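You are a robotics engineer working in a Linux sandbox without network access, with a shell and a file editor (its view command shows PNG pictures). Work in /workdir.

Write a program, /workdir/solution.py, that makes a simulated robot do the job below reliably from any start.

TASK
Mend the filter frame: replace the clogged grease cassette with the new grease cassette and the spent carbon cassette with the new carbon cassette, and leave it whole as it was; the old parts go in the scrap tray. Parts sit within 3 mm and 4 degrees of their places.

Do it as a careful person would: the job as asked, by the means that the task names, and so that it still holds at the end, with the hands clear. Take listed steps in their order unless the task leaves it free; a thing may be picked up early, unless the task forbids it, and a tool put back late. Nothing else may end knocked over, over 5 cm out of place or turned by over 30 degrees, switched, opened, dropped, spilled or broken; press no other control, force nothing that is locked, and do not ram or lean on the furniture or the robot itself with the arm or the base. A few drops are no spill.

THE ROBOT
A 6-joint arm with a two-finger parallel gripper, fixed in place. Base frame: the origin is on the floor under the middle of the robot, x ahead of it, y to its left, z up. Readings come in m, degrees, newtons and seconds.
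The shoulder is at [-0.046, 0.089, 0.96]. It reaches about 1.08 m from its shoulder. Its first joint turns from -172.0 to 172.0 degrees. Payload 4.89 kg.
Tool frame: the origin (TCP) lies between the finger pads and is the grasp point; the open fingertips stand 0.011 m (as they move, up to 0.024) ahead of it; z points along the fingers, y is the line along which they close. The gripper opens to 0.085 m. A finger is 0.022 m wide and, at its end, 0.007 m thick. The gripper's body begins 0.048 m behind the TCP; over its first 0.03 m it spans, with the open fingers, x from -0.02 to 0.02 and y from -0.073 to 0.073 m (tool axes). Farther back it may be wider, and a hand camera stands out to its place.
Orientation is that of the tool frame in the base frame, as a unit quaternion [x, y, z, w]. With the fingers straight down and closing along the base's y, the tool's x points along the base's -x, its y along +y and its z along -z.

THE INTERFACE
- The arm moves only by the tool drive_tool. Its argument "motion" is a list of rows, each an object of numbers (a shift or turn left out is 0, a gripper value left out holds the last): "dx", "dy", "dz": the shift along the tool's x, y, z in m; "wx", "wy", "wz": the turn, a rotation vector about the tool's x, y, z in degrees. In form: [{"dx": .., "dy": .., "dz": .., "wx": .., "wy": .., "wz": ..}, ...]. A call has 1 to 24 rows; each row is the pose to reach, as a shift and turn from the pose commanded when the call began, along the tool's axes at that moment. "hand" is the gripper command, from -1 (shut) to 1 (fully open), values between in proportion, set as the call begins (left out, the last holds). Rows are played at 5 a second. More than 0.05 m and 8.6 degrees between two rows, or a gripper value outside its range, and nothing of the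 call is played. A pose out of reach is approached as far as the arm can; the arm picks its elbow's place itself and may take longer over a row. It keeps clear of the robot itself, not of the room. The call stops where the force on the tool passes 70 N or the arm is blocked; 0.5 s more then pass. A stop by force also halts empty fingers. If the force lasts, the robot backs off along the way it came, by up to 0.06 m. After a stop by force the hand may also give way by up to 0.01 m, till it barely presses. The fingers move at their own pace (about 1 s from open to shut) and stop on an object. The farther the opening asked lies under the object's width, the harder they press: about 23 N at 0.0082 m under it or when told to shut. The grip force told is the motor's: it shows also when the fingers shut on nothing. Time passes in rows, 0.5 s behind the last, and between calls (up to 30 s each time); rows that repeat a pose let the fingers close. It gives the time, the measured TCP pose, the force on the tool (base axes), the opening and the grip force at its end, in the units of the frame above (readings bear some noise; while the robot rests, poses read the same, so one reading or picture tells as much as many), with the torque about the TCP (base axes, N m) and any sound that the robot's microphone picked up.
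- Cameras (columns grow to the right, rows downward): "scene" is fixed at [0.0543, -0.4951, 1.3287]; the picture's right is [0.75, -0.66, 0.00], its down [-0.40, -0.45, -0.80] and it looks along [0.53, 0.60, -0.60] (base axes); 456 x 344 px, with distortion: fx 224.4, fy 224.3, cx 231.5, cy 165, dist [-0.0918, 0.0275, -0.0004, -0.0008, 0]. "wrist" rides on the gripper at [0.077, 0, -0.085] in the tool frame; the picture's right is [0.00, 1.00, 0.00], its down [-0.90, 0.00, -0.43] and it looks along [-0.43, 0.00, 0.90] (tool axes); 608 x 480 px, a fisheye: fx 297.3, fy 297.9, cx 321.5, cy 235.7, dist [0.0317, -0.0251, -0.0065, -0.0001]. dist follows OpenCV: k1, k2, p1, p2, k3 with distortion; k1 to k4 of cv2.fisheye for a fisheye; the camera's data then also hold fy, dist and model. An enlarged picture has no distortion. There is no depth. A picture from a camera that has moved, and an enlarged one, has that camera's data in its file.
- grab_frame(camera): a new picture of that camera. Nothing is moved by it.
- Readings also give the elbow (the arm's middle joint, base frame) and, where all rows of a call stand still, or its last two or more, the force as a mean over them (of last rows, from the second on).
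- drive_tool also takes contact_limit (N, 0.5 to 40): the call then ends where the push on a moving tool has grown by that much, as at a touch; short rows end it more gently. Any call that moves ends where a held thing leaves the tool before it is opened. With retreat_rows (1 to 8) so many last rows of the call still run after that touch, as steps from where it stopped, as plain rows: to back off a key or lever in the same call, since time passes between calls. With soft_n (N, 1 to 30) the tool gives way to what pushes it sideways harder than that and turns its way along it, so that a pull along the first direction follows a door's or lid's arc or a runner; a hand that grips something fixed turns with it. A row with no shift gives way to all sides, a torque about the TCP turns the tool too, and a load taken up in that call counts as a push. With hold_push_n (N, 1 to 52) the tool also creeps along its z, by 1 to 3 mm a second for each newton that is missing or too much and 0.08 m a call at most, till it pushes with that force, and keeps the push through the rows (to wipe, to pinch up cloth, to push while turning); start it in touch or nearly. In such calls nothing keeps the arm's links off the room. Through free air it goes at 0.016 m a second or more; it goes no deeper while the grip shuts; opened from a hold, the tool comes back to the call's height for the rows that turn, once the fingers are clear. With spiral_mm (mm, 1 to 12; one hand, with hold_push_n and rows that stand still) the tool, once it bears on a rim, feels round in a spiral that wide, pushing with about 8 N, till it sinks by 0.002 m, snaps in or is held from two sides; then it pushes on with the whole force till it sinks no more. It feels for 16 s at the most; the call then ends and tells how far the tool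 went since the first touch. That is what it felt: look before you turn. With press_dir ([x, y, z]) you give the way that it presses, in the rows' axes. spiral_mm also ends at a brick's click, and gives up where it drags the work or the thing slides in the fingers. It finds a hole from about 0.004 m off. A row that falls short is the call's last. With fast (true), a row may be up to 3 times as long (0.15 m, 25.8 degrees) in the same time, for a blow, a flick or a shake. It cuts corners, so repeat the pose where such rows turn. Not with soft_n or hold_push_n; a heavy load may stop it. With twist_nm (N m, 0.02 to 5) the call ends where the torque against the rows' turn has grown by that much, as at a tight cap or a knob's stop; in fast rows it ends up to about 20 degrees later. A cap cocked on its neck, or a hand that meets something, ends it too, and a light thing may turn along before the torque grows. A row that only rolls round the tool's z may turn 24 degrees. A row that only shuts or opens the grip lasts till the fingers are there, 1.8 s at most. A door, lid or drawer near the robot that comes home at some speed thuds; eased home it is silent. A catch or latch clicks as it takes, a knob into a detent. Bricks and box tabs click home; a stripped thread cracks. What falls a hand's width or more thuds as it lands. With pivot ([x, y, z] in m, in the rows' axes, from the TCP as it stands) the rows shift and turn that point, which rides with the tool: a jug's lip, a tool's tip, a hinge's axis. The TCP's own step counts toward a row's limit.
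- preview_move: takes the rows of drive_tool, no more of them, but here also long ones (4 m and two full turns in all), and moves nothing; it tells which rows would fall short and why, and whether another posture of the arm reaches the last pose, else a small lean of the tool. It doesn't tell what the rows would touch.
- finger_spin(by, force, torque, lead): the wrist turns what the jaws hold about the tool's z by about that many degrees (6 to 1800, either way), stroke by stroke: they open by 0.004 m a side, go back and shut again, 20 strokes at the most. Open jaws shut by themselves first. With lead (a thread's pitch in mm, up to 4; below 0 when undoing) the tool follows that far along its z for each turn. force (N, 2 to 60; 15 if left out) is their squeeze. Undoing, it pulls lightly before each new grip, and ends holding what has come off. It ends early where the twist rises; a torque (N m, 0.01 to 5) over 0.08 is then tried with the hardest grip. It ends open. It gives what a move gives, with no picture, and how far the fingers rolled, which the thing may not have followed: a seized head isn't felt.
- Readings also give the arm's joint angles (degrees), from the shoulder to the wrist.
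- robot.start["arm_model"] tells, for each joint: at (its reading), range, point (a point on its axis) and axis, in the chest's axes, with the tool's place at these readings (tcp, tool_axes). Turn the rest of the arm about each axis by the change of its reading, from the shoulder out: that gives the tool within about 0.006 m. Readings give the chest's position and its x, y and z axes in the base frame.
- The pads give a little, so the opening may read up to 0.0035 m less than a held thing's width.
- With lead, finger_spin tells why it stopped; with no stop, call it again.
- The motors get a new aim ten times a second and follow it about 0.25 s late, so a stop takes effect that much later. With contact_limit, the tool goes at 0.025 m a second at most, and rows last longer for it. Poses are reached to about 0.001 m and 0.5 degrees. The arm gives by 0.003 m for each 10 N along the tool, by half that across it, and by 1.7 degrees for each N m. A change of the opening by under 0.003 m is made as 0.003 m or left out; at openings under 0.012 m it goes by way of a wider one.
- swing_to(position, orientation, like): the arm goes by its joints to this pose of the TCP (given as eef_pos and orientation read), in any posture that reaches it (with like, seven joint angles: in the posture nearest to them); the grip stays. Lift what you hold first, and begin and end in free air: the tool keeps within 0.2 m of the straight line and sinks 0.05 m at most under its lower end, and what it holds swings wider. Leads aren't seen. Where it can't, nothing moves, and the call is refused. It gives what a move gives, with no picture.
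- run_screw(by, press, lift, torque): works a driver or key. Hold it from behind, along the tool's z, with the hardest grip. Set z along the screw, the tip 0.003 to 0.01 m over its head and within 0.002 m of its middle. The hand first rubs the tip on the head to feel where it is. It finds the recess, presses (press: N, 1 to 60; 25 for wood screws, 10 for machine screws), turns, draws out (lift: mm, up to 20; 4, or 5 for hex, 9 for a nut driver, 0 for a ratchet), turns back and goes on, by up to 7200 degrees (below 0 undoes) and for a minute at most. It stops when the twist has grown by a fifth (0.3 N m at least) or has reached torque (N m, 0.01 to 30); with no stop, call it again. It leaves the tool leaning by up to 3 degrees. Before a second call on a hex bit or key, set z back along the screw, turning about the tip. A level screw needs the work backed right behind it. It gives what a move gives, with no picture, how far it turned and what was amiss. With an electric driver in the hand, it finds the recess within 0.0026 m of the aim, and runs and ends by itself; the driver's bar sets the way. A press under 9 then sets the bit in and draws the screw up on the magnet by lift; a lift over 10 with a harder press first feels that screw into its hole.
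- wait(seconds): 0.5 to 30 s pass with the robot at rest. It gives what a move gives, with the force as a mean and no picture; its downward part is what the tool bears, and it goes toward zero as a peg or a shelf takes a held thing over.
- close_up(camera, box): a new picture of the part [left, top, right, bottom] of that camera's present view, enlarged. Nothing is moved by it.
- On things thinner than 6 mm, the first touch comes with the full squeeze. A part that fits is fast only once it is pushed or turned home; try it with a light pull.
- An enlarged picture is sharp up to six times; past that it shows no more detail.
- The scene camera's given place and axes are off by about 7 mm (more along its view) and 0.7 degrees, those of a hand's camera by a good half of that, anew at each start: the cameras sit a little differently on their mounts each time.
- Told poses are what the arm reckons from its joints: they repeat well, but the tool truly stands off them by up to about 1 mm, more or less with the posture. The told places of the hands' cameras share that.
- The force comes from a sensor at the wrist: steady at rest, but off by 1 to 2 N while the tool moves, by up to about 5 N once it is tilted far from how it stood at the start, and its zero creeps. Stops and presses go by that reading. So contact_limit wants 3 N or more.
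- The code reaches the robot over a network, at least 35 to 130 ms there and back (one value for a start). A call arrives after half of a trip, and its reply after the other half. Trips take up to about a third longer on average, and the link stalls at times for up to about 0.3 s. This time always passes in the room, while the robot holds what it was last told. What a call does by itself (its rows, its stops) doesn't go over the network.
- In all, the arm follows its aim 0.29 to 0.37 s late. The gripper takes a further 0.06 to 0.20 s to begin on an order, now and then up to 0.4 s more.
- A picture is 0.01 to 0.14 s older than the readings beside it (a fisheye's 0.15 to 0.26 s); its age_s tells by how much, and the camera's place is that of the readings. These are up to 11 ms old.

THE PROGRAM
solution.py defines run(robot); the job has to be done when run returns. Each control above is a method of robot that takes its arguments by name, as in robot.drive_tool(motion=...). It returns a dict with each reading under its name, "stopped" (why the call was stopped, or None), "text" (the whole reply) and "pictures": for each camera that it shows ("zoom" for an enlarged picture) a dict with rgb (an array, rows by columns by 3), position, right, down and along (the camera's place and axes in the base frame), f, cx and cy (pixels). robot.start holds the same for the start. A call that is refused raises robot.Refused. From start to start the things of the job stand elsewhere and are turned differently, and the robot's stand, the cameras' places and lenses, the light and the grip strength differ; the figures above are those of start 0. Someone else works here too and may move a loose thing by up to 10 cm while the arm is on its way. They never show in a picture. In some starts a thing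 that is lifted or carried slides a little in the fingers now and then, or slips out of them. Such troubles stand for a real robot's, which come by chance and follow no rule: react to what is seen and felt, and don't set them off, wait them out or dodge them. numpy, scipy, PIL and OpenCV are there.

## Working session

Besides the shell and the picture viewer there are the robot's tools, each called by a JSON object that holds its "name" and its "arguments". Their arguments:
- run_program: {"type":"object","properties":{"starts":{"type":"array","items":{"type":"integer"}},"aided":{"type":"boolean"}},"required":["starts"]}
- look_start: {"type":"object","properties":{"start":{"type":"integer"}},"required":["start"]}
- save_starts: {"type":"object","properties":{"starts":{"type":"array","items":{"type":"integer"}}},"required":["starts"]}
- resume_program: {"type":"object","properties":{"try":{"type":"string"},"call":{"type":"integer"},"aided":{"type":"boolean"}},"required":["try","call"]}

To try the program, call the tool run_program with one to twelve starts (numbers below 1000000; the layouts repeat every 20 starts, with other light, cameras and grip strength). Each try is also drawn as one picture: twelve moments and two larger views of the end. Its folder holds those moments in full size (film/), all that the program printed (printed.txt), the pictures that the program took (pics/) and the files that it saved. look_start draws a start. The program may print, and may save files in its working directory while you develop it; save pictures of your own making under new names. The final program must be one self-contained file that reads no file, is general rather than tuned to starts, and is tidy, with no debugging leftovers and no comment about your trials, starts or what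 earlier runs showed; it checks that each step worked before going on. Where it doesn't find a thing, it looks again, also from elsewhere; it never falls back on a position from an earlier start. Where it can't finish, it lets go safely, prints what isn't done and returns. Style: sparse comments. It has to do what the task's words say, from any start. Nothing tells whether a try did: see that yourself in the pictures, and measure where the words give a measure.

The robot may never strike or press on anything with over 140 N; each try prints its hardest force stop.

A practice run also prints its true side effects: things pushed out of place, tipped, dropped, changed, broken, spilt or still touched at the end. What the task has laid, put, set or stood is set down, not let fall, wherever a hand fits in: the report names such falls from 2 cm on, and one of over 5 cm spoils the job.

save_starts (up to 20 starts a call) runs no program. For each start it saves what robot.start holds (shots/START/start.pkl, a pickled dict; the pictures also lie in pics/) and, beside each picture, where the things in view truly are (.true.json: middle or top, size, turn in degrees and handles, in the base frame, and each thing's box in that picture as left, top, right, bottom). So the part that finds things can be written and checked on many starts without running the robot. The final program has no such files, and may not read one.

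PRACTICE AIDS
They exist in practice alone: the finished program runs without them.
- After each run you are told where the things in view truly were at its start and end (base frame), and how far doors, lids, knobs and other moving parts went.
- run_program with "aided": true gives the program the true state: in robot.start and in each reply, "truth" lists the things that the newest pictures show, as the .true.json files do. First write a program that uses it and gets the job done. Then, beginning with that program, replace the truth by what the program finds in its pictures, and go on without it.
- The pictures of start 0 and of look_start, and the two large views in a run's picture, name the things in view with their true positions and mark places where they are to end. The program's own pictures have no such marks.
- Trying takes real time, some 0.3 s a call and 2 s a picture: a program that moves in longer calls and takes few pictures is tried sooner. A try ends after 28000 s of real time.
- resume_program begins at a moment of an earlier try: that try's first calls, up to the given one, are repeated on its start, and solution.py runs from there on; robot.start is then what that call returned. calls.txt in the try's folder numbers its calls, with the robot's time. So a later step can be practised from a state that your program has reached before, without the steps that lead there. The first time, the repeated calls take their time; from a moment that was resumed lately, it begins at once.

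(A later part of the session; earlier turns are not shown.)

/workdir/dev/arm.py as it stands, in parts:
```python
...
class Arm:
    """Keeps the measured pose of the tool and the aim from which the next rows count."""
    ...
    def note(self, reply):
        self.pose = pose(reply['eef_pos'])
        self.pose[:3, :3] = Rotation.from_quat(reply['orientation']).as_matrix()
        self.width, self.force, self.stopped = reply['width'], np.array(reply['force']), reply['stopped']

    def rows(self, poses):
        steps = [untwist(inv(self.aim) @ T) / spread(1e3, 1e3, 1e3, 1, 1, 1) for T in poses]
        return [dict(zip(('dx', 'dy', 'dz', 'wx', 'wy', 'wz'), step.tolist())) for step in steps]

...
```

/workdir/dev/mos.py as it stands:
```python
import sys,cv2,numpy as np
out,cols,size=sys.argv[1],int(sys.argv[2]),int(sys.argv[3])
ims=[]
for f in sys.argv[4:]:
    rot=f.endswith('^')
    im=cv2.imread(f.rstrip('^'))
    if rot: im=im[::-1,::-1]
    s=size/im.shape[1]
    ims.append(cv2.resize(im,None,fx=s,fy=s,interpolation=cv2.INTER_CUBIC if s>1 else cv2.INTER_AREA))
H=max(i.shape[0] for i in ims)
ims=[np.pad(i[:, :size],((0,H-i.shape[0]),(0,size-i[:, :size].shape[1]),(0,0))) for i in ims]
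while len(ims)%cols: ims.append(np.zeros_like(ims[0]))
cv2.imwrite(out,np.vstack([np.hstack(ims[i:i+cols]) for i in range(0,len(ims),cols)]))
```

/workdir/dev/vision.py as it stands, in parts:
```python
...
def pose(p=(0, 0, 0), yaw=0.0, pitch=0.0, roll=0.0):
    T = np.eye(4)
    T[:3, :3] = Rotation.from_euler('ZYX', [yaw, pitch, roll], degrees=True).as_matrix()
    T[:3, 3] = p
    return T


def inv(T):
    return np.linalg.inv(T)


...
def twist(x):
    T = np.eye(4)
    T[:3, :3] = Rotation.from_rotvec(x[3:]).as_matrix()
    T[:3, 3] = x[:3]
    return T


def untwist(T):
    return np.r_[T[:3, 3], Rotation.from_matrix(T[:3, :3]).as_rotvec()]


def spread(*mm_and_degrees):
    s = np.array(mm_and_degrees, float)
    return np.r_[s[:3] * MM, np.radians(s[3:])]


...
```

```bash
cd /workdir; cut -c1-210 runs/011_start8/log.txt | head -130
```

```text
> survey
  > hunt
    #1 drive 15 {'hand': 1.0} t 3.8 [0.5598, 0.2492, 1.1999] F [-0.5, 0.4, 0.4] T [-0.05, -0.07, 0.02] w 0.0853 0.1  
    #2 picture v001 [559.8 249.2 1199.9 y180.00 p0.00 r180.00]
    > search filter frame
      cand q 0.79/0.79 [786.3 368.2 749.8 y8.75 p0.37 r0.06]
      cand q 0.66/0.66 [786.2 368.1 749.8 y-171.29 p-0.38 r-0.07]
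      cand q 0.47/0.47 [831.7 335.1 753.9 y98.92 p0.03 r-0.68]
    search filter frame True [786.3 368.2 749.8 y8.75 p0.37 r0.06] TRUE [0.803, 0.366] y9.0 tilt 0 z0.752 1.4s
    > search scrap tray
      cand q 0.39/0.39 [724.3 695.1 752.5 y-178.26 p-0.48 r0.04]
      cand q 0.33/0.33 [721.8 696.0 755.1 y1.69 p0.36 r-0.49]
      cand q 0.56/0.56 [728.4 703.8 744.5 y-179.76 p-0.08 r-0.03]
    search scrap tray True [728.4 703.8 744.5 y0.24 p0.08 r0.03]  2.8s
    > search new grease cassette
      cand q 0.66/0.66 [589.4 82.8 749.0 y-179.89 p-0.03 r0.12]
      cand q 0.66/0.66 [589.6 82.6 748.2 y-179.97 p-0.16 r0.55]
      cand q 0.44/0.44 [589.5 82.0 752.7 y-0.01 p-0.25 r0.23]
      cand q 0.50/0.50 [589.5 82.3 754.0 y0.36 p-3.71 r1.48]
      cand q 0.36/0.36 [559.9 96.6 747.6 y0.04 p0.01 r-0.03]
      cand q 0.37/0.37 [560.1 96.3 745.7 y-0.06 p0.06 r-0.97]
      cand q 0.40/0.40 [589.3 12.3 752.4 y179.23 p-0.92 r6.39]
      cand q 0.35/0.35 [589.8 11.2 754.7 y0.25 p-2.92 r-3.62]
    search new grease cassette True [589.4 82.8 749.0 y-179.89 p-0.03 r0.12] TRUE [0.589, 0.079] y-180.0 tilt 0 z0.752 3.6s
    > search new carbon cassette
      cand q 0.71/0.71 [856.2 63.6 749.3 y12.16 p0.04 r0.06]
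      cand q 0.71/0.71 [856.1 63.6 749.4 y12.36 p0.33 r0.49]
      cand q 0.00/0.40 [1053.0 248.9 749.5 y89.17 p0.01 r-0.09]
      cand q 0.00/0.50 [1053.2 251.8 748.0 y92.19 p-1.72 r-0.92]
      cand q 0.00/0.46 [415.5 -9.3 750.6 y-179.88 p-0.02 r0.04]
      cand q 0.00/0.47 [415.9 -6.9 750.7 y-179.62 p-0.02 r1.84]
    search new carbon cassette True [856.2 63.6 749.3 y12.16 p0.04 r0.06] TRUE [0.857, 0.058] y12.0 tilt 0 z0.752 1.2s
  #3 drive 16 {'hand': 1.0} t 16.8 [0.7759, 0.3666, 0.8902] F [-0.2, -0.3, 0.4] T [0.07, -0.06, 0.0] w 0.0853 0.1  
  #4 picture v002 [775.9 366.6 890.2 y-171.43 p-19.66 r-179.74]
  fit white q 0.87 d [ 1.5  0.   0.5  0.1 -0.1  0.1] [787.8 368.4 750.3 y8.83 p0.29 r0.14]
  track filter frame True [787.8 368.4 750.3 y8.83 p0.29 r0.14] TRUE [0.803, 0.366] y9.0 tilt 0 z0.752 0.1s
  #5 drive 17 {'hand': 1.0} t 21.2 [0.787, 0.3389, 0.8903] F [0.2, 0.2, 0.7] T [-0.02, 0.01, 0.0] w 0.0853 0.1  
  #6 picture v003 [787.0 338.9 890.3 y-91.13 p0.00 r-179.84]
  fit white q 0.78 d [-4.3 -2.5  0.1 -0.3 -0.2 -0. ] [783.9 365.4 750.4 y8.81 p0.11 r-0.15]
  track filter frame True [783.9 365.4 750.4 y8.81 p0.11 r-0.15] TRUE [0.803, 0.366] y9.0 tilt 0 z0.752 0.1s
  #7 drive 16 {'hand': 1.0} t 25.3 [0.7047, 0.3537, 0.8801] F [-0.4, 0.6, 0.1] T [-0.07, -0.06, -0.03] w 0.0853 0.1  
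  #8 picture v004 [704.7 353.7 880.1 y-171.12 p19.86 r-179.84]
  fit white q 0.71 d [5.9 2.4 0.4 0.2 0.2 0. ] [789.4 368.6 750.8 y8.84 p0.27 r0.01]
  track filter frame True [789.4 368.6 750.8 y8.84 p0.27 r0.01] TRUE [0.803, 0.366] y9.0 tilt 0 z0.752 0.1s
  #9 drive 16 {'hand': 1.0} t 29.4 [0.7798, 0.3972, 0.8913] F [-0.5, 0.4, -0.2] T [-0.07, -0.08, 0.0] w 0.0853 0.0  
  #10 picture v005 [779.8 397.2 891.3 y108.80 p-0.12 r-179.77]
  fit white q 0.81 d [ 2.5 -4.7 -0.7  0.3 -0.2 -0. ] [792.6 364.4 750.1 y8.84 p0.07 r0.27]
  track filter frame True [792.6 364.4 750.1 y8.84 p0.07 r0.27] TRUE [0.803, 0.366] y9.0 tilt 0 z0.752 0.1s
  fit white q 0.87 d [-4.1  4.6  0.2 -0.   0.1 -0. ] [787.8 368.3 750.3 y8.83 p0.22 r0.26]
  fit white q 0.78 d [-8.4  2.3  0.3 -0.4 -0.  -0. ] [783.9 365.4 750.4 y8.81 p0.05 r-0.13]
  fit white q 0.71 d [-2.5  4.5  0.7 -0.1  0.2  0.1] [789.5 368.5 750.8 y8.93 p0.26 r0.18]
  fit white q 0.82 d [-0.  -0.   0.   0.  -0.1  0. ] [792.6 364.4 750.1 y8.84 p0.00 r0.30]
  fit white q 0.87 d [0.  0.1 0.3 0.  0.  0. ] [788.2 364.2 753.2 y8.81 p0.03 r0.02]
  fit white q 0.81 d [-0.   0.1  0.   0.  -0.1 -0. ] [788.1 364.1 753.0 y8.74 p-0.05 r0.01]
  fit white q 0.72 d [-0. -0. -0. -0.  0. -0.] [788.2 364.1 752.9 y8.77 p0.05 r-0.01]
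  fit white q 0.82 d [ 0.   0.  -0.2  0.   0.  -0. ] [788.2 364.1 752.7 y8.78 p0.03 r0.05]
  fit green q 0.42 d [-0.4 -8.6 -0.2 -0.   0.   0.1] [728.0 695.2 752.7 y0.31 p0.01 r-0.02]
  track scrap tray True [728.0 695.2 752.7 y0.31 p0.01 r-0.02] TRUE [0.728, 0.695] y0.0 tilt 0 z0.752 0.0s
  fit white q 0.66 d [ 0.5  4.6 -0.   0.  -0.  -0.1] [589.0 78.2 752.9 y-179.97 p-0.00 r0.01]
  track new grease cassette True [589.0 78.2 752.9 y-179.97 p-0.00 r0.01] TRUE [0.589, 0.079] y-180.0 tilt 0 z0.752 0.2s
  fit black q 0.74 d [-1.1 -5.5  0.  -0.  -0.  -0. ] [856.2 58.0 752.9 y12.13 p-0.00 r-0.00]
  track new carbon cassette True [856.2 58.0 752.9 y12.13 p-0.00 r-0.00] TRUE [0.857, 0.058] y12.0 tilt 0 z0.752 0.1s
> find_parking
  #11 drive 14 {'hand': 1.0} t 34.6 [0.5991, 0.0695, 1.0219] F [-0.3, 0.4, 0.0] T [-0.06, -0.04, 0.01] w 0.0853 0.1  
  #12 drive 13 {'hand': 1.0} t 37.9 [0.4199, -0.2562, 1.1534] F [0.3, 0.5, 0.4] T [-0.06, 0.01, 0.02] w 0.0853 0.0  
  #13 picture v006 [419.9 -256.2 1153.4 y179.89 p-8.14 r179.89]
  #14 drive 8 {'hand': 1.0} t 40.3 [0.5206, -0.2552, 1.1529] F [-0.3, -0.3, 0.6] T [0.05, -0.07, 0.01] w 0.0853 0.1  
  #15 picture v007 [520.6 -255.2 1152.9 y179.89 p-8.14 r179.89]
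> park right retainer
  > fetch right retainer
    #18 drive 24 {'hand': -0.2} t 46.7 [0.7978, 0.3, 0.9036] F [-0.1, -0.3, 0.7] T [0.04, -0.04, 0.01] w 0.0336 0.0  
    #19 picture v008 [797.8 300.0 903.6 y98.76 p-0.01 r-179.84]
    fit white q 0.79 d [-0.1 -0.1  0.4  0.1 -0.  -0.1] [788.1 364.0 753.4 y8.67 p-0.00 r0.09]
    track filter frame True [788.1 364.0 753.4 y8.67 p-0.00 r0.09] TRUE [0.803, 0.366] y9.0 tilt 0 z0.752 0.1s
    fit red q 0.72 d [ 0.1 -0.3 -0.3 -0.   0.   0.1] [798.0 299.4 774.4 y8.80 p0.03 r0.08]
    track right retainer True [798.0 299.4 774.4 y8.80 p0.03 r0.08] TRUE [0.797, 0.3] y9.0 tilt 0 z0.773 0.1s
    #22 drive 4  t 48.7 [0.7978, 0.2996, 0.8635] F [0.0, 0.2, 0.8] T [-0.02, -0.01, 0.01] w 0.0336 0.1  
    #23 drive 10 {'contact_limit': 6} t 51.6 [0.7981, 0.2996, 0.8189] F [0.0, 0.3, 0.6] T [-0.05, 0.0, 0.03] w 0.0336 0.1  
    #24 drive 1 {'hand': -1.0} t 53.1 [0.7977, 0.2996, 0.8189] F [-2.1, -0.7, 0.6] T [0.04, 0.03, 0.01] w 0.0119 39.8  
    #25 drive 9  t 55.6 [0.7982, 0.2994, 0.849] F [-0.1, 0.0, -0.6] T [-0.01, -0.02, 0.0] w 0.0119 39.3 pop 
  #26 drive 16  t 59.6 [0.7978, -0.1355, 0.8557] F [0.0, 0.5, 0.3] T [-0.06, 0.0, 0.02] w 0.0119 39.3  
  #27 drive 8  t 61.9 [0.7977, -0.2146, 0.8472] F [-0.4, 0.7, -0.2] T [-0.1, -0.07, 0.01] w 0.0116 40.1  
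  #28 picture v009 [797.7 -214.6 847.2 y90.00 p0.00 r-179.84]
  fit red q 0.56 d [ 0.2  0.4 -0.6  0.2 -0.   0.2] [798.2 -214.4 802.2 y0.24 p0.02 r0.30]
  track_held right retainer True [798.2 -214.4 802.2 y0.24 p0.02 r0.30] TRUE [0.798, -0.214] y0.0 tilt 0 z0.801 0.1s
  #29 drive 8 {'contact_limit': 5} t 64.9 [0.7975, -0.2146, 0.8036] F [0.2, -0.5, 0.3] T [0.07, 0.03, 0.01] w 0.0116 39.4  
  #30 drive 15 {'contact_limit': 4} t 67.3 [0.7976, -0.215, 0.7851] F [0.2, 0.1, 1.3] T [0.03, -0.07, 0.02] w 0.0116 39.9  stopped in row 9: the force on the tool changed by as much as was asked; the commanded 
  > release
    #31 drive 1 {'hand': -0.2} t 68.6 [0.7976, -0.215, 0.7851] F [-0.2, 0.3, 0.9] T [-0.05, -0.03, 0.01] w 0.0345 0.0  
    #32 drive 11  t 71.5 [0.7977, -0.2147, 0.8702] F [-0.4, 0.2, 0.0] T [-0.02, -0.07, 0.01] w 0.0345 0.0  
> park left retainer
  > fetch left retainer
    #35 drive 22 {'hand': -0.2} t 76.8 [0.7775, 0.4287, 0.9036] F [-0.2, -0.3, 0.3] T [0.05, -0.03, 0.02] w 0.0345 0.1  
    #36 picture v010 [777.5 428.7 903.6 y98.76 p-0.01 r-179.84]
    fit white q 0.81 d [-0.2  0.6 -0.7 -0.  -0.  -0.1] [787.8 364.5 752.6 y8.59 p-0.02 r0.08]
    track filter frame True [787.8 364.5 752.6 y8.59 p-0.02 r0.08] TRUE [0.803, 0.366] y9.0 tilt 0 z0.752 0.1s
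    fit red q 0.71 d [-0.  -0.4 -0.5  0.1  0.1  0.2] [778.2 428.4 773.7 y8.80 p0.07 r0.18]
    track left retainer True [778.2 428.4 773.7 y8.80 p0.07 r0.18] TRUE [0.778, 0.428] y9.0 tilt 0 z0.773 0.1s
    #39 drive 4  t 78.7 [0.7773, 0.4284, 0.8632] F [0.3, 0.0, 0.8] T [-0.01, 0.04, 0.02] w 0.0345 0.1  
    #40 drive 10 {'contact_limit': 6} t 81.6 [0.7778, 0.4286, 0.818] F [0.0, 0.1, 0.8] T [-0.02, -0.02, 0.02] w 0.0345 0.0  
    #41 drive 1 {'hand': -1.0} t 83.1 [0.7781, 0.4286, 0.8182] F [1.5, 0.2, 0.5] T [0.04, -0.01, 0.0] w 0.0116 39.5  
    #42 drive 9  t 85.6 [0.7775, 0.4287, 0.8478] F [-0.7, 0.7, -11.0] T [0.44, 0.08, -0.02] w 0.0119 39.5  
  #43 drive 20  t 90.3 [0.7785, -0.1355, 0.8596] F [-0.6, 0.7, -8.1] T [0.08, -0.09, 0.09] w 0.0119 40.3  
  #44 drive 11  t 93.3 [0.5944, -0.2134, 0.8491] F [3.1, 2.2, -6.6] T [-0.16, -0.16, 0.65] w 0.0125 40.2  
  #45 picture v011 [594.4 -213.4 849.1 y90.89 p0.00 r179.84]
  fit red q 0.49 d [-0.2  7.1 -0.6 12.   0.7  1.1] [594.4 -206.5 804.0 y2.06 p0.20 r12.10]
  track_held left retainer True [594.4 -206.5 804.0 y2.06 p0.20 r12.10] TRUE [0.594, -0.211] y2.0 tilt 12 z0.795 0.1s
  #46 drive 9 {'contact_limit': 5} t 94.7 [0.5946, -0.2127, 0.8435] F [0.5, -0.7, -8.4] T [0.02, -0.17, 0.23] w 0.0119 39.4  stopped in row 3: the force on the tool changed by as much as was asked; the commande
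  !! Setback didn't come to rest on the table
> let_go
  #47 drive 19 {'contact_limit': 4} t 95.8 [0.5949, -0.2124, 0.8424] F [2.1, 1.1, -8.3] T [0.05, -0.05, 0.33] w 0.0119 39.8  stopped in row 3: the force on the tool changed by as much as was asked; the commande
  #48 drive 1 {'hand': -0.2} t 97.2 [0.5949, -0.2124, 0.8425] F [-0.4, 0.4, 0.4] T [-0.05, -0.08, 0.02] w 0.0345 0.0  
  #49 drive 7  t 99.3 [0.5947, -0.2121, 0.9029] F [-0.5, 0.3, 0.1] T [-0.05, -0.07, 0.01] w 0.0345 0.0  
> park left retainer
  > fetch left retainer
    #52 drive 6 {'hand': -0.2} t 101.3 [0.5946, -0.2067, 0.8934] F [-0.1, 0.1, 1.2] T [-0.01, -0.02, 0.01] w 0.0345 0.1  
    #53 picture v012 [594.6 -206.7 893.4 y91.78 p0.08 r179.92]
    fit red q 0.64 d [ 0.8  4.9  3.6 -0.2  0.  -0.5] [595.5 -201.8 756.5 y1.74 p0.02 r-0.16]
    track left retainer True [595.5 -201.8 756.5 y1.74 p0.02 r-0.16] TRUE [0.595, -0.2] y2.0 tilt 1 z0.762 0.1s
    #56 drive 4  t 103.2 [0.5947, -0.2018, 0.846] F [0.3, -0.2, 0.9] T [0.04, 0.04, 0.01] w 0.0345 0.0  
    #57 drive 10 {'contact_limit': 6} t 106.0 [0.5951, -0.2018, 0.802] F [-0.6, 0.3, 3.6] T [0.01, -0.04, 0.02] w 0.0345 0.1  
    #58 drive 1 {'hand': -1.0} t 107.6 [0.5951, -0.202, 0.8031] F [-0.6, 0.0, 6.2] T [0.0, 0.01, -0.01] w 0.0116 39.7  
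    #59 drive 9  t 110.1 [0.5955, -0.202, 0.831] F [0.3, 0.2, -0.4] T [-0.03, 0.04, 0.0] w 0.0116 39.6 pop 
  #60 drive 10  t 112.8 [0.7766, -0.1362, 0.8494] F [-8.1, -2.3, 1.8] T [-0.12, 0.03, -0.38] w 0.0119 39.6  
  #61 drive 14  t 116.3 [0.5137, -0.2979, 0.9082] F [0.0, 0.4, -0.2] T [-0.05, -0.02, 0.0] w 0.0116 39.7  
  #62 picture v013 [513.7 -297.9 908.2 y90.16 p0.00 r179.84]
  fit red q 0.53 d [-0.2  1.7  5.9 -0.5  0.2 -0. ] [513.8 -295.7 867.5 y0.07 p0.21 r-0.20]
  track_held left retainer True [513.8 -295.7 867.5 y0.07 p0.21 r-0.20] TRUE [0.513, -0.296] y0.0 tilt 0 z0.867 0.1s
  #63 drive 16 {'contact_limit': 5} t 121.9 [0.5131, -0.298, 0.7991] F [-0.5, -0.2, 0.6] T [0.03, -0.08, 0.01] w 0.0116 39.4  
  #64 drive 15 {'contact_limit': 4} t 124.2 [0.5132, -0.298, 0.7805] F [0.6, 0.3, 1.3] T [0.02, 0.04, 0.01] w 0.0116 39.8  stopped in row 9: the force on the tool changed by as much as was asked; the commanded 
```

```bash
cd /workdir; grep -n "> scrap" runs/011_start17/log.txt; sed -n '/> scrap/,$p' runs/011_start17/log.txt | cut -c1-210 | head -70; tail -1 runs/011_start17/log.txt
```

```text
166:> scrap spent carbon cassette
> scrap spent carbon cassette
  > fetch spent carbon cassette
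    #86 drive 13 {'hand': -0.2} t 187.9 [0.5431, -0.1375, 0.892] F [0.9, 0.0, 0.5] T [-0.01, 0.11, 0.01] w 0.034 0.1  
    #87 drive 12 {'hand': -0.2} t 191.0 [0.6151, 0.2473, 0.8923] F [0.2, 0.0, 0.0] T [-0.02, 0.01, 0.02] w 0.034 0.2  
    #88 picture v016 [615.1 247.3 892.3 y180.00 p-0.11 r180.00]
    fit white q 0.82 d [-0.1 -0.2  0.   0.   0.1 -0. ] [606.8 246.3 751.9 y-0.12 p0.13 r-0.04]
    track filter frame True [606.8 246.3 751.9 y-0.12 p0.13 r-0.04] TRUE [0.623, 0.247] y0.0 tilt 0 z0.752 0.2s
    fit grey q 0.63 d [ 0.5 -0.1  5.9  0.  -0.   0. ] [617.8 246.1 766.8 y-0.09 p0.10 r0.00]
    track spent carbon cassette True [617.8 246.1 766.8 y-0.09 p0.10 r0.00] TRUE [0.618, 0.247] y0.0 tilt 0 z0.761 0.1s
    #91 drive 4  t 192.9 [0.6172, 0.246, 0.8494] F [0.2, 0.0, 0.1] T [-0.01, 0.01, 0.04] w 0.034 0.0  
    #92 drive 10 {'contact_limit': 6} t 195.7 [0.6171, 0.2461, 0.8043] F [0.2, 0.1, 0.5] T [-0.04, 0.04, 0.0] w 0.034 0.0  
    #93 drive 1 {'hand': -1.0} t 197.2 [0.6171, 0.2461, 0.8043] F [0.5, -0.2, 0.4] T [-0.02, 0.07, -0.01] w 0.0101 26.3  
    #94 drive 9  t 199.7 [0.6181, 0.2465, 0.8343] F [0.7, 0.1, -1.6] T [-0.02, 0.1, 0.0] w 0.0101 25.7  
  #95 drive 13  t 203.0 [0.5857, 0.5339, 0.8518] F [0.3, -0.4, -1.4] T [0.03, 0.03, 0.03] w 0.0101 26.0  
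  #96 picture v017 [585.7 533.9 851.8 y180.00 p-0.11 r180.00]
  fit grey q 0.60 d [-0.8 -0.5 -6.   0.  -0.1  0. ] [585.6 533.4 808.3 y-0.06 p0.04 r0.03]
  track_held spent carbon cassette True [585.6 533.4 808.3 y-0.06 p0.04 r0.03] TRUE [0.586, 0.534] y0.0 tilt 0 z0.809 0.1s
  fit green q 0.29 d [ 0.8 -0.3 -0.2 -0.   0.   0. ] [691.8 541.5 751.8 y-0.05 p0.01 r-0.02]
  track scrap tray False [691.0 541.8 752.0 y-0.08 p0.00 r-0.01] TRUE [0.692, 0.544] y0.0 tilt 0 z0.752 0.0s
  > search scrap tray
    cand q 0.00/0.37 [646.9 607.4 752.6 y89.91 p-0.05 r0.01]
    cand q 0.00/0.35 [647.3 587.2 763.7 y89.95 p-0.06 r0.02]
    cand q 0.34/0.34 [693.2 573.8 795.7 y179.93 p-0.14 r-0.15]
  search scrap tray False [691.0 541.8 752.0 y-0.08 p0.00 r-0.01] TRUE [0.692, 0.544] y0.0 tilt 0 z0.752 3.1s
  > hunt
    #97 drive 14 {'hand': -1.0} t 209.8 [0.5495, 0.5413, 1.2022] F [0.2, -0.1, -1.7] T [0.01, 0.02, 0.01] w 0.0101 25.8  
    #98 picture v018 [549.5 541.3 1202.2 y180.00 p-0.11 r-179.89]
    fit grey q 0.62 d [ 0.1  0.1 -0.4  0.1  0.  -0. ] [549.4 540.8 1158.3 y-0.11 p0.05 r-0.01]
    track_held spent carbon cassette True [549.4 540.8 1158.3 y-0.11 p0.05 r-0.01] TRUE [0.549, 0.541] y0.0 tilt 0 z1.159 0.1s
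    > search scrap tray
      cand q 0.37/0.37 [627.6 870.0 760.9 y-0.01 p0.01 r-0.08]
      cand q 0.35/0.35 [628.3 860.2 771.2 y0.07 p0.01 r-0.04]
    search scrap tray False [691.0 541.8 752.0 y-0.08 p0.00 r-0.01]  7.3s
    #99 drive 12 {'hand': -1.0} t 220.3 [0.5907, 0.4418, 1.0222] F [0.2, -0.2, -0.9] T [0.01, 0.04, 0.03] w 0.0101 25.6  
    #100 picture v019 [590.7 441.8 1022.2 y-139.87 p-0.04 r-179.89]
    fit grey q 0.52 d [-0.   0.5  0.3  0.  -0.   0. ] [590.7 441.8 978.6 y40.06 p-0.04 r0.05]
    track_held spent carbon cassette True [590.7 441.8 978.6 y40.06 p-0.04 r0.05] TRUE [0.591, 0.442] y40.0 tilt 0 z0.979 0.1s
    > search scrap tray
    search scrap tray False [691.0 541.8 752.0 y-0.08 p0.00 r-0.01] TRUE [0.692, 0.544] y0.0 tilt 0 z0.752 7.1s
    #101 drive 16 {'hand': -1.0} t 231.4 [0.5281, 0.5736, 1.0222] F [0.8, -0.4, -1.8] T [0.05, 0.09, 0.02] w 0.0101 26.1  
    #102 picture v020 [528.1 573.6 1022.2 y140.23 p0.21 r179.56]
    fit grey q 0.58 d [ 0.3 -0.7  0.1 -0.2  0.2  0. ] [528.2 573.1 978.7 y-39.83 p-0.13 r0.42]
    track_held spent carbon cassette True [528.2 573.1 978.7 y-39.83 p-0.13 r0.42] TRUE [0.528, 0.574] y-40.0 tilt 1 z0.978 0.1s
    > search scrap tray
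    search scrap tray False [691.0 541.8 752.0 y-0.08 p0.00 r-0.01] TRUE [0.692, 0.544] y0.0 tilt 0 z0.752 7.2s
    #103 drive 11 {'hand': -1.0} t 241.7 [0.4908, 0.5423, 1.0524] F [0.8, -0.2, -1.5] T [0.04, 0.11, 0.01] w 0.0101 26.2  
    #104 picture v021 [490.8 542.3 1052.4 y-179.77 p0.11 r-179.77]
    fit grey q 0.63 d [-0.3  0.2 -0.3  0.3 -0.   0.1] [490.8 541.7 1008.6 y0.24 p-0.04 r0.07]
    track_held spent carbon cassette True [490.8 541.7 1008.6 y0.24 p-0.04 r0.07] TRUE [0.491, 0.542] y0.0 tilt 0 z1.009 0.1s
    > search scrap tray
    search scrap tray False [691.0 541.8 752.0 y-0.08 p0.00 r-0.01] TRUE [0.692, 0.544] y0.0 tilt 0 z0.752 6.9s
    !! Unfinished can't find the scrap tray
  !! Unfinished can't find the scrap tray
> let_go
  #105 drive 24 {'contact_limit': 4} t 254.2 [0.4907, 0.5419, 0.9577] F [0.0, 0.1, -1.1] T [-0.03, 0.0, 0.01] w 0.0101 26.0  
  #106 drive 24 {'contact_limit': 4} t 259.7 [0.4906, 0.5416, 0.8625] F [0.1, -0.1, -1.1] T [-0.01, 0.02, 0.03] w 0.0101 25.7  
  #107 drive 24 {'contact_limit': 4} t 262.0 [0.4909, 0.5414, 0.8352] F [0.2, 0.1, 0.2] T [0.03, -0.01, 0.03] w 0.0101 25.9  stopped in row 9: the force on the tool changed by as much as was asked; the commande
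  #108 drive 1 {'hand': -0.2} t 263.3 [0.4909, 0.5414, 0.8352] F [0.4, -0.2, 0.2] T [0.01, 0.05, 0.03] w 0.0344 0.0 thud 
  #109 drive 7  t 265.4 [0.491, 0.5415, 0.9018] F [-0.1, 0.1, -0.2] T [-0.01, 0.01, 0.0] w 0.0344 0.1 thud 
END real 312 s cpu 69 s
END real 312 s cpu 69 s
```

```bash
cd /workdir; sed -n 38,44p runs/011_start8/calls.txt; cat > dev/s4.py <<'E'

def run(robot):
    arm = Arm(robot)
    A = arm.aim
    def say(tag, r):
        arm.note(r)
        f = [t for t in r.get('truth', []) if t['name'] == 'filter frame']
        print(tag, 'dz %.1f' % ((arm.pose[2, 3] - A[2, 3]) * 1e3), r['force'], r['wrist_torque'], r.get('heard', ''), r['stopped'] or '')
    for k in range(10):
        say('slow %d' % k, robot.drive_tool(motion=[{'dz': -0.001}] * 3))
    say('back', robot.drive_tool(motion=[{'dz': 0.002 * k} for k in (1, 2, 3, 4, 5, 5)]))
    for d in (0.006, 0.008, 0.010, 0.013, 0.016, 0.02):
        r = robot.drive_tool(motion=[{'dz': -d}] * 3)
        say('tug %g' % d, r)
        if r.get('heard'): break
        say('back', robot.drive_tool(motion=[{'dz': d * k / 6} for k in (1, 2, 3, 4, 5, 6, 6)]))
E
cat dev/vision.py dev/arm.py dev/s4.py > solution.py; grep -n "pop\|thud" runs/011_start17/log.txt | cut -c1-170
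```

```text
38 77.2 s preview_move
39 78.7 s drive_tool
40 81.6 s drive_tool
41 83.1 s drive_tool
42 85.6 s drive_tool
43 90.3 s drive_tool
44 93.3 s drive_tool
88:    #24 drive 1 {'hand': -1.0} t 71.2 [0.6068, 0.1809, 0.8174] F [-0.5, -0.1, 1.6] T [0.04, 0.05, 0.03] w 0.0115 25.6 pop 
110:    #41 drive 1 {'hand': -1.0} t 100.6 [0.6069, 0.3118, 0.817] F [0.1, 0.3, -0.2] T [-0.06, 0.0, 0.02] w 0.012 26.0 pop 
223:  #108 drive 1 {'hand': -0.2} t 263.3 [0.4909, 0.5414, 0.8352] F [0.4, -0.2, 0.2] T [0.01, 0.05, 0.03] w 0.0344 0.0 thud 
224:  #109 drive 7  t 265.4 [0.491, 0.5415, 0.9018] F [-0.1, 0.1, -0.2] T [-0.01, 0.01, 0.0] w 0.0344 0.1 thud 
```

{"name": "resume_program", "arguments": {"try": "011_start8", "call": 41, "aided": true}}

```text
start 8: the program ran to its end; ended at 120 s after 23 calls; force stops 0; side effects: fp wire0 is still touched; picture: runs/012_start8/film.png
truly, at the start (base frame, m): filter frame middle [0.803, 0.366, 0.792], turned -81.0 degrees; new grease cassette middle [0.589, 0.079, 0.771], turned 90.0 degrees; new carbon cassette middle [0.857, 0.058, 0.767], turned -78.0 degrees; backing grid middle [0.788, 0.43, 0.779], turned -81.0 degrees; backing grid middle [0.807, 0.301, 0.779], turned -81.0 degrees; wire retainer middle [0.778, 0.428, 0.795], turned -81.0 degrees; wire retainer middle [0.797, 0.3, 0.795], turned -81.0 degrees; clogged grease cassette middle [0.788, 0.364, 0.775], turned -81.0 degrees; spent carbon cassette middle [0.798, 0.365, 0.776], turned -81.0 degrees; scrap top [0.728, 0.695, 0.756], turned -90.0 degrees
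truly, at the end (base frame, m): filter frame middle [0.804, 0.367, 0.793], turned -81.0 degrees; new grease cassette middle [0.589, 0.079, 0.771], turned 90.0 degrees; new carbon cassette middle [0.857, 0.058, 0.767], turned -78.0 degrees; backing grid middle [0.788, 0.431, 0.782], turned -81.0 degrees; backing grid middle [0.808, 0.302, 0.78], turned -81.0 degrees; wire retainer middle [0.778, 0.429, 0.797], turned -81.0 degrees; clogged grease cassette middle [0.788, 0.365, 0.777], turned -81.0 degrees; spent carbon cassette middle [0.798, 0.366, 0.778], turned -81.0 degrees; scrap top [0.728, 0.695, 0.756], turned -90.0 degrees; brown work board middle [0.729, 0.39, 0.746], turned -90.0 degrees; scrap tray middle [0.728, 0.695, 0.772], turned -90.0 degrees; leaflet middle [1.063, 0.37, 0.873], turned -90.0 degrees
slow 0 dz 0.0 [-0.2, -0.3, -2.0] [0.05, -0.08, 0.0]  
slow 1 dz 0.1 [-0.2, -0.9, -5.0] [0.08, -0.03, -0.01]  
slow 2 dz 1.1 [0.1, -1.2, -6.6] [0.16, -0.04, -0.03]  
slow 3 dz 1.8 [-0.7, 0.1, -6.5] [0.14, -0.07, -0.06]  
slow 4 dz 2.6 [0.1, 0.1, -10.3] [0.34, -0.07, 0.04]  
slow 5 dz 3.4 [-0.5, 1.1, -10.3] [0.37, 0.0, 0.01]  
slow 6 dz 3.8 [0.2, -0.2, -10.4] [0.39, 0.03, -0.02]  
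slow 7 dz 5.5 [-0.1, -0.2, -10.6] [0.41, 0.02, -0.03]  
slow 8 dz 6.2 [-0.6, 0.6, -10.6] [0.39, -0.01, 0.0]  
slow 9 dz 6.7 [0.1, -0.1, -11.1] [0.38, 0.04, -0.03]  
back dz 0.4 [0.0, 2.1, -3.2] [-0.55, -0.12, 0.04]  
tug 0.006 dz 3.6 [0.6, -0.9, -9.1] [0.07, -0.06, -0.01]  
back dz 0.2 [-0.6, 2.9, -3.9] [-0.53, -0.13, -0.01]  
tug 0.008 dz 5.1 [0.2, -0.8, -10.4] [0.44, 0.06, -0.05]  
back dz 0.4 [-1.0, 1.3, -2.1] [-0.19, -0.05, -0.03]  
tug 0.01 dz 10.9 [-0.4, -0.2, -10.9] [0.42, 0.0, -0.06]  
back dz 2.3 [-0.9, 2.8, -4.5] [-0.38, -0.14, 0.02]  
tug 0.013 dz 12.9 [-0.1, -1.1, -11.1] [0.51, 0.05, -0.07]  
back dz 3.0 [-1.4, 3.1, -4.6] [-0.43, -0.15, 0.0]  
tug 0.016 dz 16.9 [0.0, -1.0, -11.7] [0.5, 0.05, -0.06]  
back dz 3.7 [-0.9, 3.5, -4.1] [-0.53, -0.06, -0.03]  
tug 0.02 dz 20.2 [-0.1, -0.4, -11.3] [0.42, 0.03, -0.07]  
back dz 4.3 [-0.9, 3.0, -4.4] [-0.47, -0.09, 0.0]
```

```bash
cd /workdir; ls pics runs/002_start1 runs/003_start17 runs/004_start17 | head -80; grep -n "pop\|snap" runs/00[2-5]*/printed.txt | cut -c1-220
```

```text
pics:
all_scene.png
all_wrist.png
m1.png
m2.png
m3.png

runs/002_start1:
pics

runs/003_start17:
calls.txt
card.pkl
card.png
cardz.pkl
cardz.png
film
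film.png
pics
printed.txt
solution.py
top16.pkl
top16.png
top16z.pkl
top16z.png
top30.pkl
top30.png
vert16.pkl
vert16.png
vert16z.pkl
vert16z.png

runs/004_start17:
c.pkl
c.png
calls.txt
card.pkl
card.png
cardb.pkl
cardb.png
cardz1.pkl
cardz1.png
cardz2.pkl
cardz2.png
cardz3.pkl
cardz3.png
cardz4.pkl
cardz4.png
cz.pkl
cz.png
film
film.png
g.pkl
g.png
gz.pkl
gz.png
pics
printed.txt
solution.py
v0.pkl
v0.png
v0z.pkl
v0z.png
v1.pkl
v1.png
v1z.pkl
v1z.png
v2.pkl
v2.png
v2z.pkl
v2z.png
v3.pkl
v3.png
v3z.pkl
v3z.png
v4.pkl
v4.png
v4z.pkl
v4z.png
v5.pkl
runs/005_start17/printed.txt:16:pull t 17.7 [0.6079 0.3124 0.8202] cmd [0.608 0.312 0.82 ] F [-0.2 -0.3 -0.8] T [0.04, -0.01, 0.02] w 0.012 25.6 None {'heard': 'pop'}
runs/005_start17/printed.txt:43:push t 41.7 [0.608  0.312  0.8187] cmd [0.608 0.312 0.811] F [-5.4 -1.3 16.9] T [-0.1, 0.15, 0.02] w 0.0115 26.4 None {'heard': 'snap'}
```

```bash
cd /workdir; sed -n 10,50p runs/005_start17/printed.txt | cut -c1-170; python3 dev/mos.py /tmp/a.png 2 700 runs/004_start17/cardz1.png^ runs/004_start17/cardz2.png^ runs/004_start17/cardz3.png^ runs/004_start17/cardz4.png^
```

```text
gripper_force: 26.0
joint angles: [17.3, 31.7, 0.0, 100.1, 132.0, 89.8, -72.6]
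elbow: [0.2709, 0.0731, 1.322]
joints allow a turn about the tool's z of: [240.0, -100.0]
chest position: [-0.0001, -0.0, 0.9599]
chest axes: [[1.0, 0.0, 0.0001], [0.0, 1.0, 0.0], [-0.0001, 0.0, 1.0]]
pull t 17.7 [0.6079 0.3124 0.8202] cmd [0.608 0.312 0.82 ] F [-0.2 -0.3 -0.8] T [0.04, -0.01, 0.02] w 0.012 25.6 None {'heard': 'pop'}
pull t 18.9 [0.608  0.3122 0.8222] cmd [0.608 0.312 0.822] F [ 0.  -0.2 -0.6] T [0.02, 0.01, 0.0] w 0.012 25.5 None 
pull t 20.2 [0.608  0.3123 0.8244] cmd [0.608 0.312 0.824] F [ 0.   0.  -0.9] T [0.01, 0.0, 0.0] w 0.012 25.3 None 
pull t 21.5 [0.6081 0.3122 0.8263] cmd [0.608 0.312 0.826] F [ 0.1  0.  -0.9] T [0.01, 0.04, 0.01] w 0.012 25.7 None 
     filter frame [0.624, 0.247, 0.792] -90.0 0 [0.752, 0.831]
     wire retainer [0.608, 0.312, 0.802] -90.0 0 [0.781, 0.824]
     wire retainer [0.608, 0.182, 0.795] -90.0 0 [0.773, 0.816]
pull t 22.8 [0.6079 0.3121 0.8281] cmd [0.608 0.312 0.828] F [ 0.1 -0.1 -0.6] T [0.05, 0.04, -0.01] w 0.012 26.3 None 
pull t 24.1 [0.6082 0.3122 0.8301] cmd [0.608 0.312 0.83 ] F [-0.1 -0.1 -0.8] T [0.03, 0.01, 0.0] w 0.012 26.1 None 
pull t 25.4 [0.608  0.3123 0.8321] cmd [0.608 0.312 0.832] F [ 0.1  0.1 -0.8] T [0.01, 0.04, -0.01] w 0.012 25.7 None 
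pull t 26.7 [0.6081 0.3121 0.8341] cmd [0.608 0.312 0.834] F [-0.1  0.1 -0.6] T [0.0, -0.01, -0.01] w 0.012 25.8 None 
     filter frame [0.624, 0.247, 0.792] -90.0 0 [0.752, 0.831]
     wire retainer [0.608, 0.312, 0.81] -90.0 0 [0.789, 0.832]
     wire retainer [0.608, 0.182, 0.795] -90.0 0 [0.773, 0.816]
up t 28.0 [0.6079 0.312  0.8645] cmd [0.608 0.312 0.864] F [ 0.2  0.1 -0.6] T [-0.02, 0.03, 0.01] w 0.012 25.8 None 
     filter frame [0.624, 0.247, 0.792] -90.0 0 [0.752, 0.831]
     wire retainer [0.608, 0.312, 0.841] -90.0 0 [0.819, 0.862]
     wire retainer [0.608, 0.182, 0.795] -90.0 0 [0.773, 0.816]
push t 30.2 [0.6081 0.3124 0.8251] cmd [0.608  0.312  0.8245] F [ 0.1  0.1 -0.2] T [0.0, 0.02, 0.0] w 0.0115 26.0 None 
push t 31.5 [0.6081 0.3122 0.8234] cmd [0.608 0.312 0.823] F [-0.1  0.3  0. ] T [-0.03, 0.02, 0.01] w 0.0115 25.9 None 
push t 32.8 [0.608  0.3122 0.822 ] cmd [0.608  0.312  0.8215] F [0.4 0.3 0.2] T [-0.03, 0.07, 0.02] w 0.0115 25.9 None 
push t 34.0 [0.6079 0.3122 0.8203] cmd [0.608 0.312 0.82 ] F [-0.1  0.7 -0.1] T [-0.09, 0.04, 0.02] w 0.0115 25.9 None 
push t 35.3 [0.6079 0.3121 0.8199] cmd [0.608  0.312  0.8185] F [0.5 0.5 2. ] T [-0.07, 0.12, 0.01] w 0.0115 26.0 None 
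push t 36.6 [0.6079 0.3122 0.8198] cmd [0.608 0.312 0.817] F [-0.2  0.2  5. ] T [-0.04, 0.13, 0.02] w 0.0115 26.2 None 
push t 37.9 [0.608  0.3122 0.8198] cmd [0.608  0.312  0.8155] F [-1.4  0.3  9.5] T [-0.11, 0.16, 0.02] w 0.0115 25.7 None 
push t 39.2 [0.6082 0.3124 0.8195] cmd [0.608 0.312 0.814] F [-2.2  0.1 11.6] T [-0.12, 0.14, 0.01] w 0.0115 26.0 None 
push t 40.4 [0.6083 0.3124 0.8194] cmd [0.608  0.312  0.8125] F [-2.4 -0.4 14.1] T [-0.09, 0.21, 0.02] w 0.0115 25.5 None 
push t 41.7 [0.608  0.312  0.8187] cmd [0.608 0.312 0.811] F [-5.4 -1.3 16.9] T [-0.1, 0.15, 0.02] w 0.0115 26.4 None {'heard': 'snap'}
push t 43.0 [0.608  0.312  0.8186] cmd [0.608  0.312  0.8095] F [-4.3 -1.3 18.3] T [-0.06, 0.16, 0.01] w 0.0115 25.7 None 
push t 44.3 [0.6079 0.3124 0.8177] cmd [0.608 0.312 0.808] F [-5.2 -1.8 22.1] T [0.0, 0.17, 0.0] w 0.0115 25.5 None 
t: 44.3
eef_pos: [0.6079, 0.3124, 0.8177]
orientation: [-0.706, 0.708, 0.0, 0.004]
force: [-5.2, -1.8, 22.1]
mean force: [-5.03, -1.4, 21.97]
```

View /tmp/a.png

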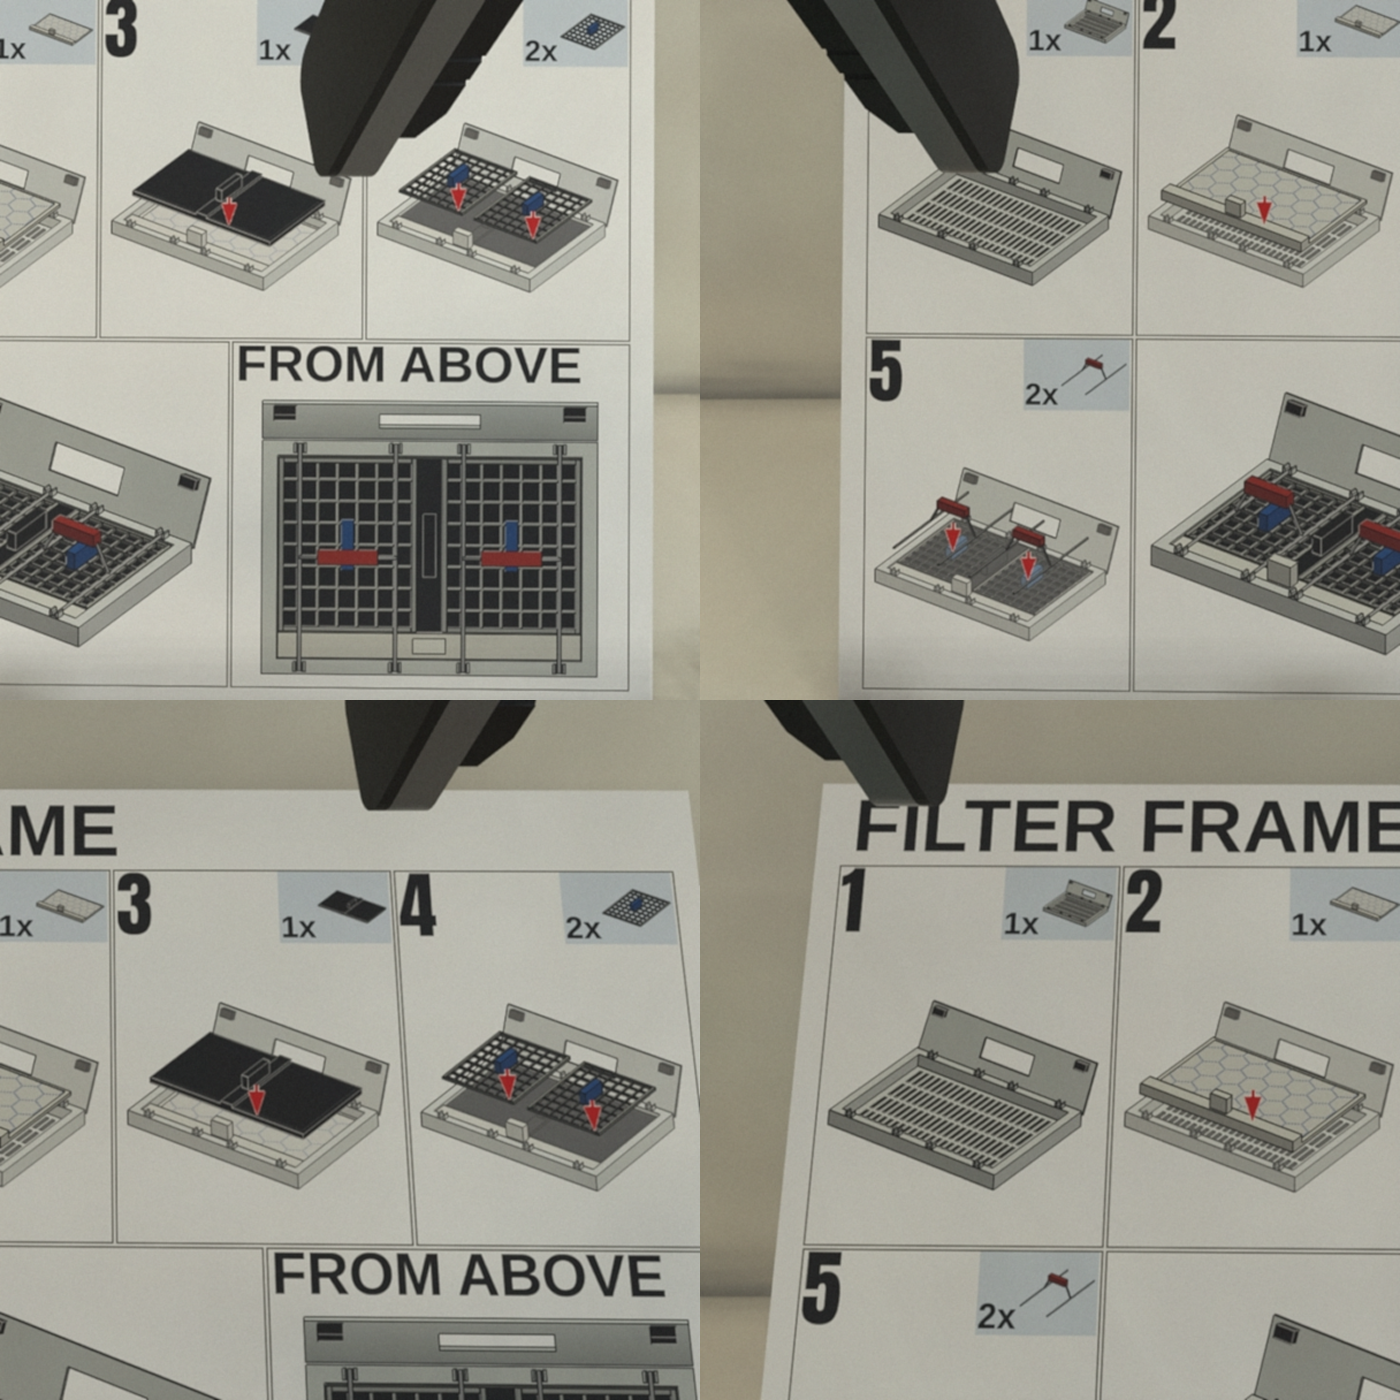

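```bash
cd /workdir; cat > dev/s4.py <<'E'

def run(robot):
    arm = Arm(robot)
    A = arm.aim
    log = open('log.txt', 'w')
    def go(tag, x, n=3, **kw):
        goal = A @ twist(spread(*x))
        ps = [arm.aim @ twist(untwist(inv(arm.aim) @ goal) * k / n) for k in range(1, n + 1)] + [goal] * 2
        r = robot.drive_tool(motion=arm.rows(ps), **kw); arm.aim = goal; arm.note(r)
        print(tag, x, (untwist(inv(A) @ arm.pose) / spread(1, 1, 1, 1, 1, 1)).round(1), r['force'], r['wrist_torque'], r['width'], r.get('heard', ''), r['stopped'] or '', file=log)
        return r.get('heard', '')
    Z = (0, 0, 0, 0, 0, 0)
    tests = [('tiltx', (0, 0, 0, 1.5, 0, 0)), ('tiltx', (0, 0, 0, -1.5, 0, 0)), ('tilty', (0, 0, 0, 0, 1.5, 0)), ('tilty', (0, 0, 0, 0, -1.5, 0)),
             ('twist', (0, 0, 0, 0, 0, 1.5)), ('twist', (0, 0, 0, 0, 0, -1.5)), ('x', (1.5, 0, 0, 0, 0, 0)), ('x', (-1.5, 0, 0, 0, 0, 0)),
             ('y', (0, 1.5, 0, 0, 0, 0)), ('y', (0, -1.5, 0, 0, 0, 0)), ('push', (0, 0, 2, 0, 0, 0)), ('push', (0, 0, 5, 0, 0, 0)), ('regrip', Z), ('regrip', Z), ('regrip', Z)]
    for tag, x in tests:
        h = ''
        if tag == 'regrip':
            h += go('open', Z, hand=-0.2); h += go('shut', Z, hand=-1)
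        else:
            h += go(tag, x)
        h += go(' pull', (0, 0, -4, 0, 0, 0))
        h += go(' back', Z)
        if 'pop' in h:
            go(' RESNAP', (0, 0, 8, 0, 0, 0), 6); go(' back', Z); go(' pull', (0, 0, -4, 0, 0, 0)); go(' RESNAP', (0, 0, 8, 0, 0, 0), 6); go(' back', Z)
E
cat dev/vision.py dev/arm.py dev/s4.py > solution.py
```

```text
(no output)
```

{"name": "resume_program", "arguments": {"try": "011_start8", "call": 41}}

```text
start 8: the program ran to its end; ended at 169 s after 48 calls; force stops 0; side effects: fp wire0 is still touched; picture: runs/013_start8/film.png
truly, at the start (base frame, m): filter frame middle [0.803, 0.366, 0.792], turned -81.0 degrees; new grease cassette middle [0.589, 0.079, 0.771], turned 90.0 degrees; new carbon cassette middle [0.857, 0.058, 0.767], turned -78.0 degrees; backing grid middle [0.788, 0.43, 0.779], turned -81.0 degrees; backing grid middle [0.807, 0.301, 0.779], turned -81.0 degrees; wire retainer middle [0.778, 0.428, 0.795], turned -81.0 degrees; wire retainer middle [0.797, 0.3, 0.795], turned -81.0 degrees; clogged grease cassette middle [0.788, 0.364, 0.775], turned -81.0 degrees; spent carbon cassette middle [0.798, 0.365, 0.776], turned -81.0 degrees; scrap top [0.728, 0.695, 0.756], turned -90.0 degrees
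truly, at the end (base frame, m): filter frame middle [0.803, 0.367, 0.792], turned -81.0 degrees; new grease cassette middle [0.589, 0.079, 0.771], turned 90.0 degrees; new carbon cassette middle [0.857, 0.058, 0.767], turned -78.0 degrees; backing grid middle [0.787, 0.43, 0.779], turned -81.0 degrees; backing grid middle [0.807, 0.302, 0.779], turned -81.0 degrees; wire retainer middle [0.777, 0.429, 0.795], turned -81.0 degrees; clogged grease cassette middle [0.787, 0.365, 0.775], turned -81.0 degrees; spent carbon cassette middle [0.797, 0.366, 0.776], turned -81.0 degrees; scrap top [0.728, 0.695, 0.756], turned -90.0 degrees; brown work board middle [0.729, 0.39, 0.746], turned -90.0 degrees; scrap tray middle [0.728, 0.695, 0.772], turned -90.0 degrees; leaflet middle [1.063, 0.37, 0.873], turned -90.0 degrees
```

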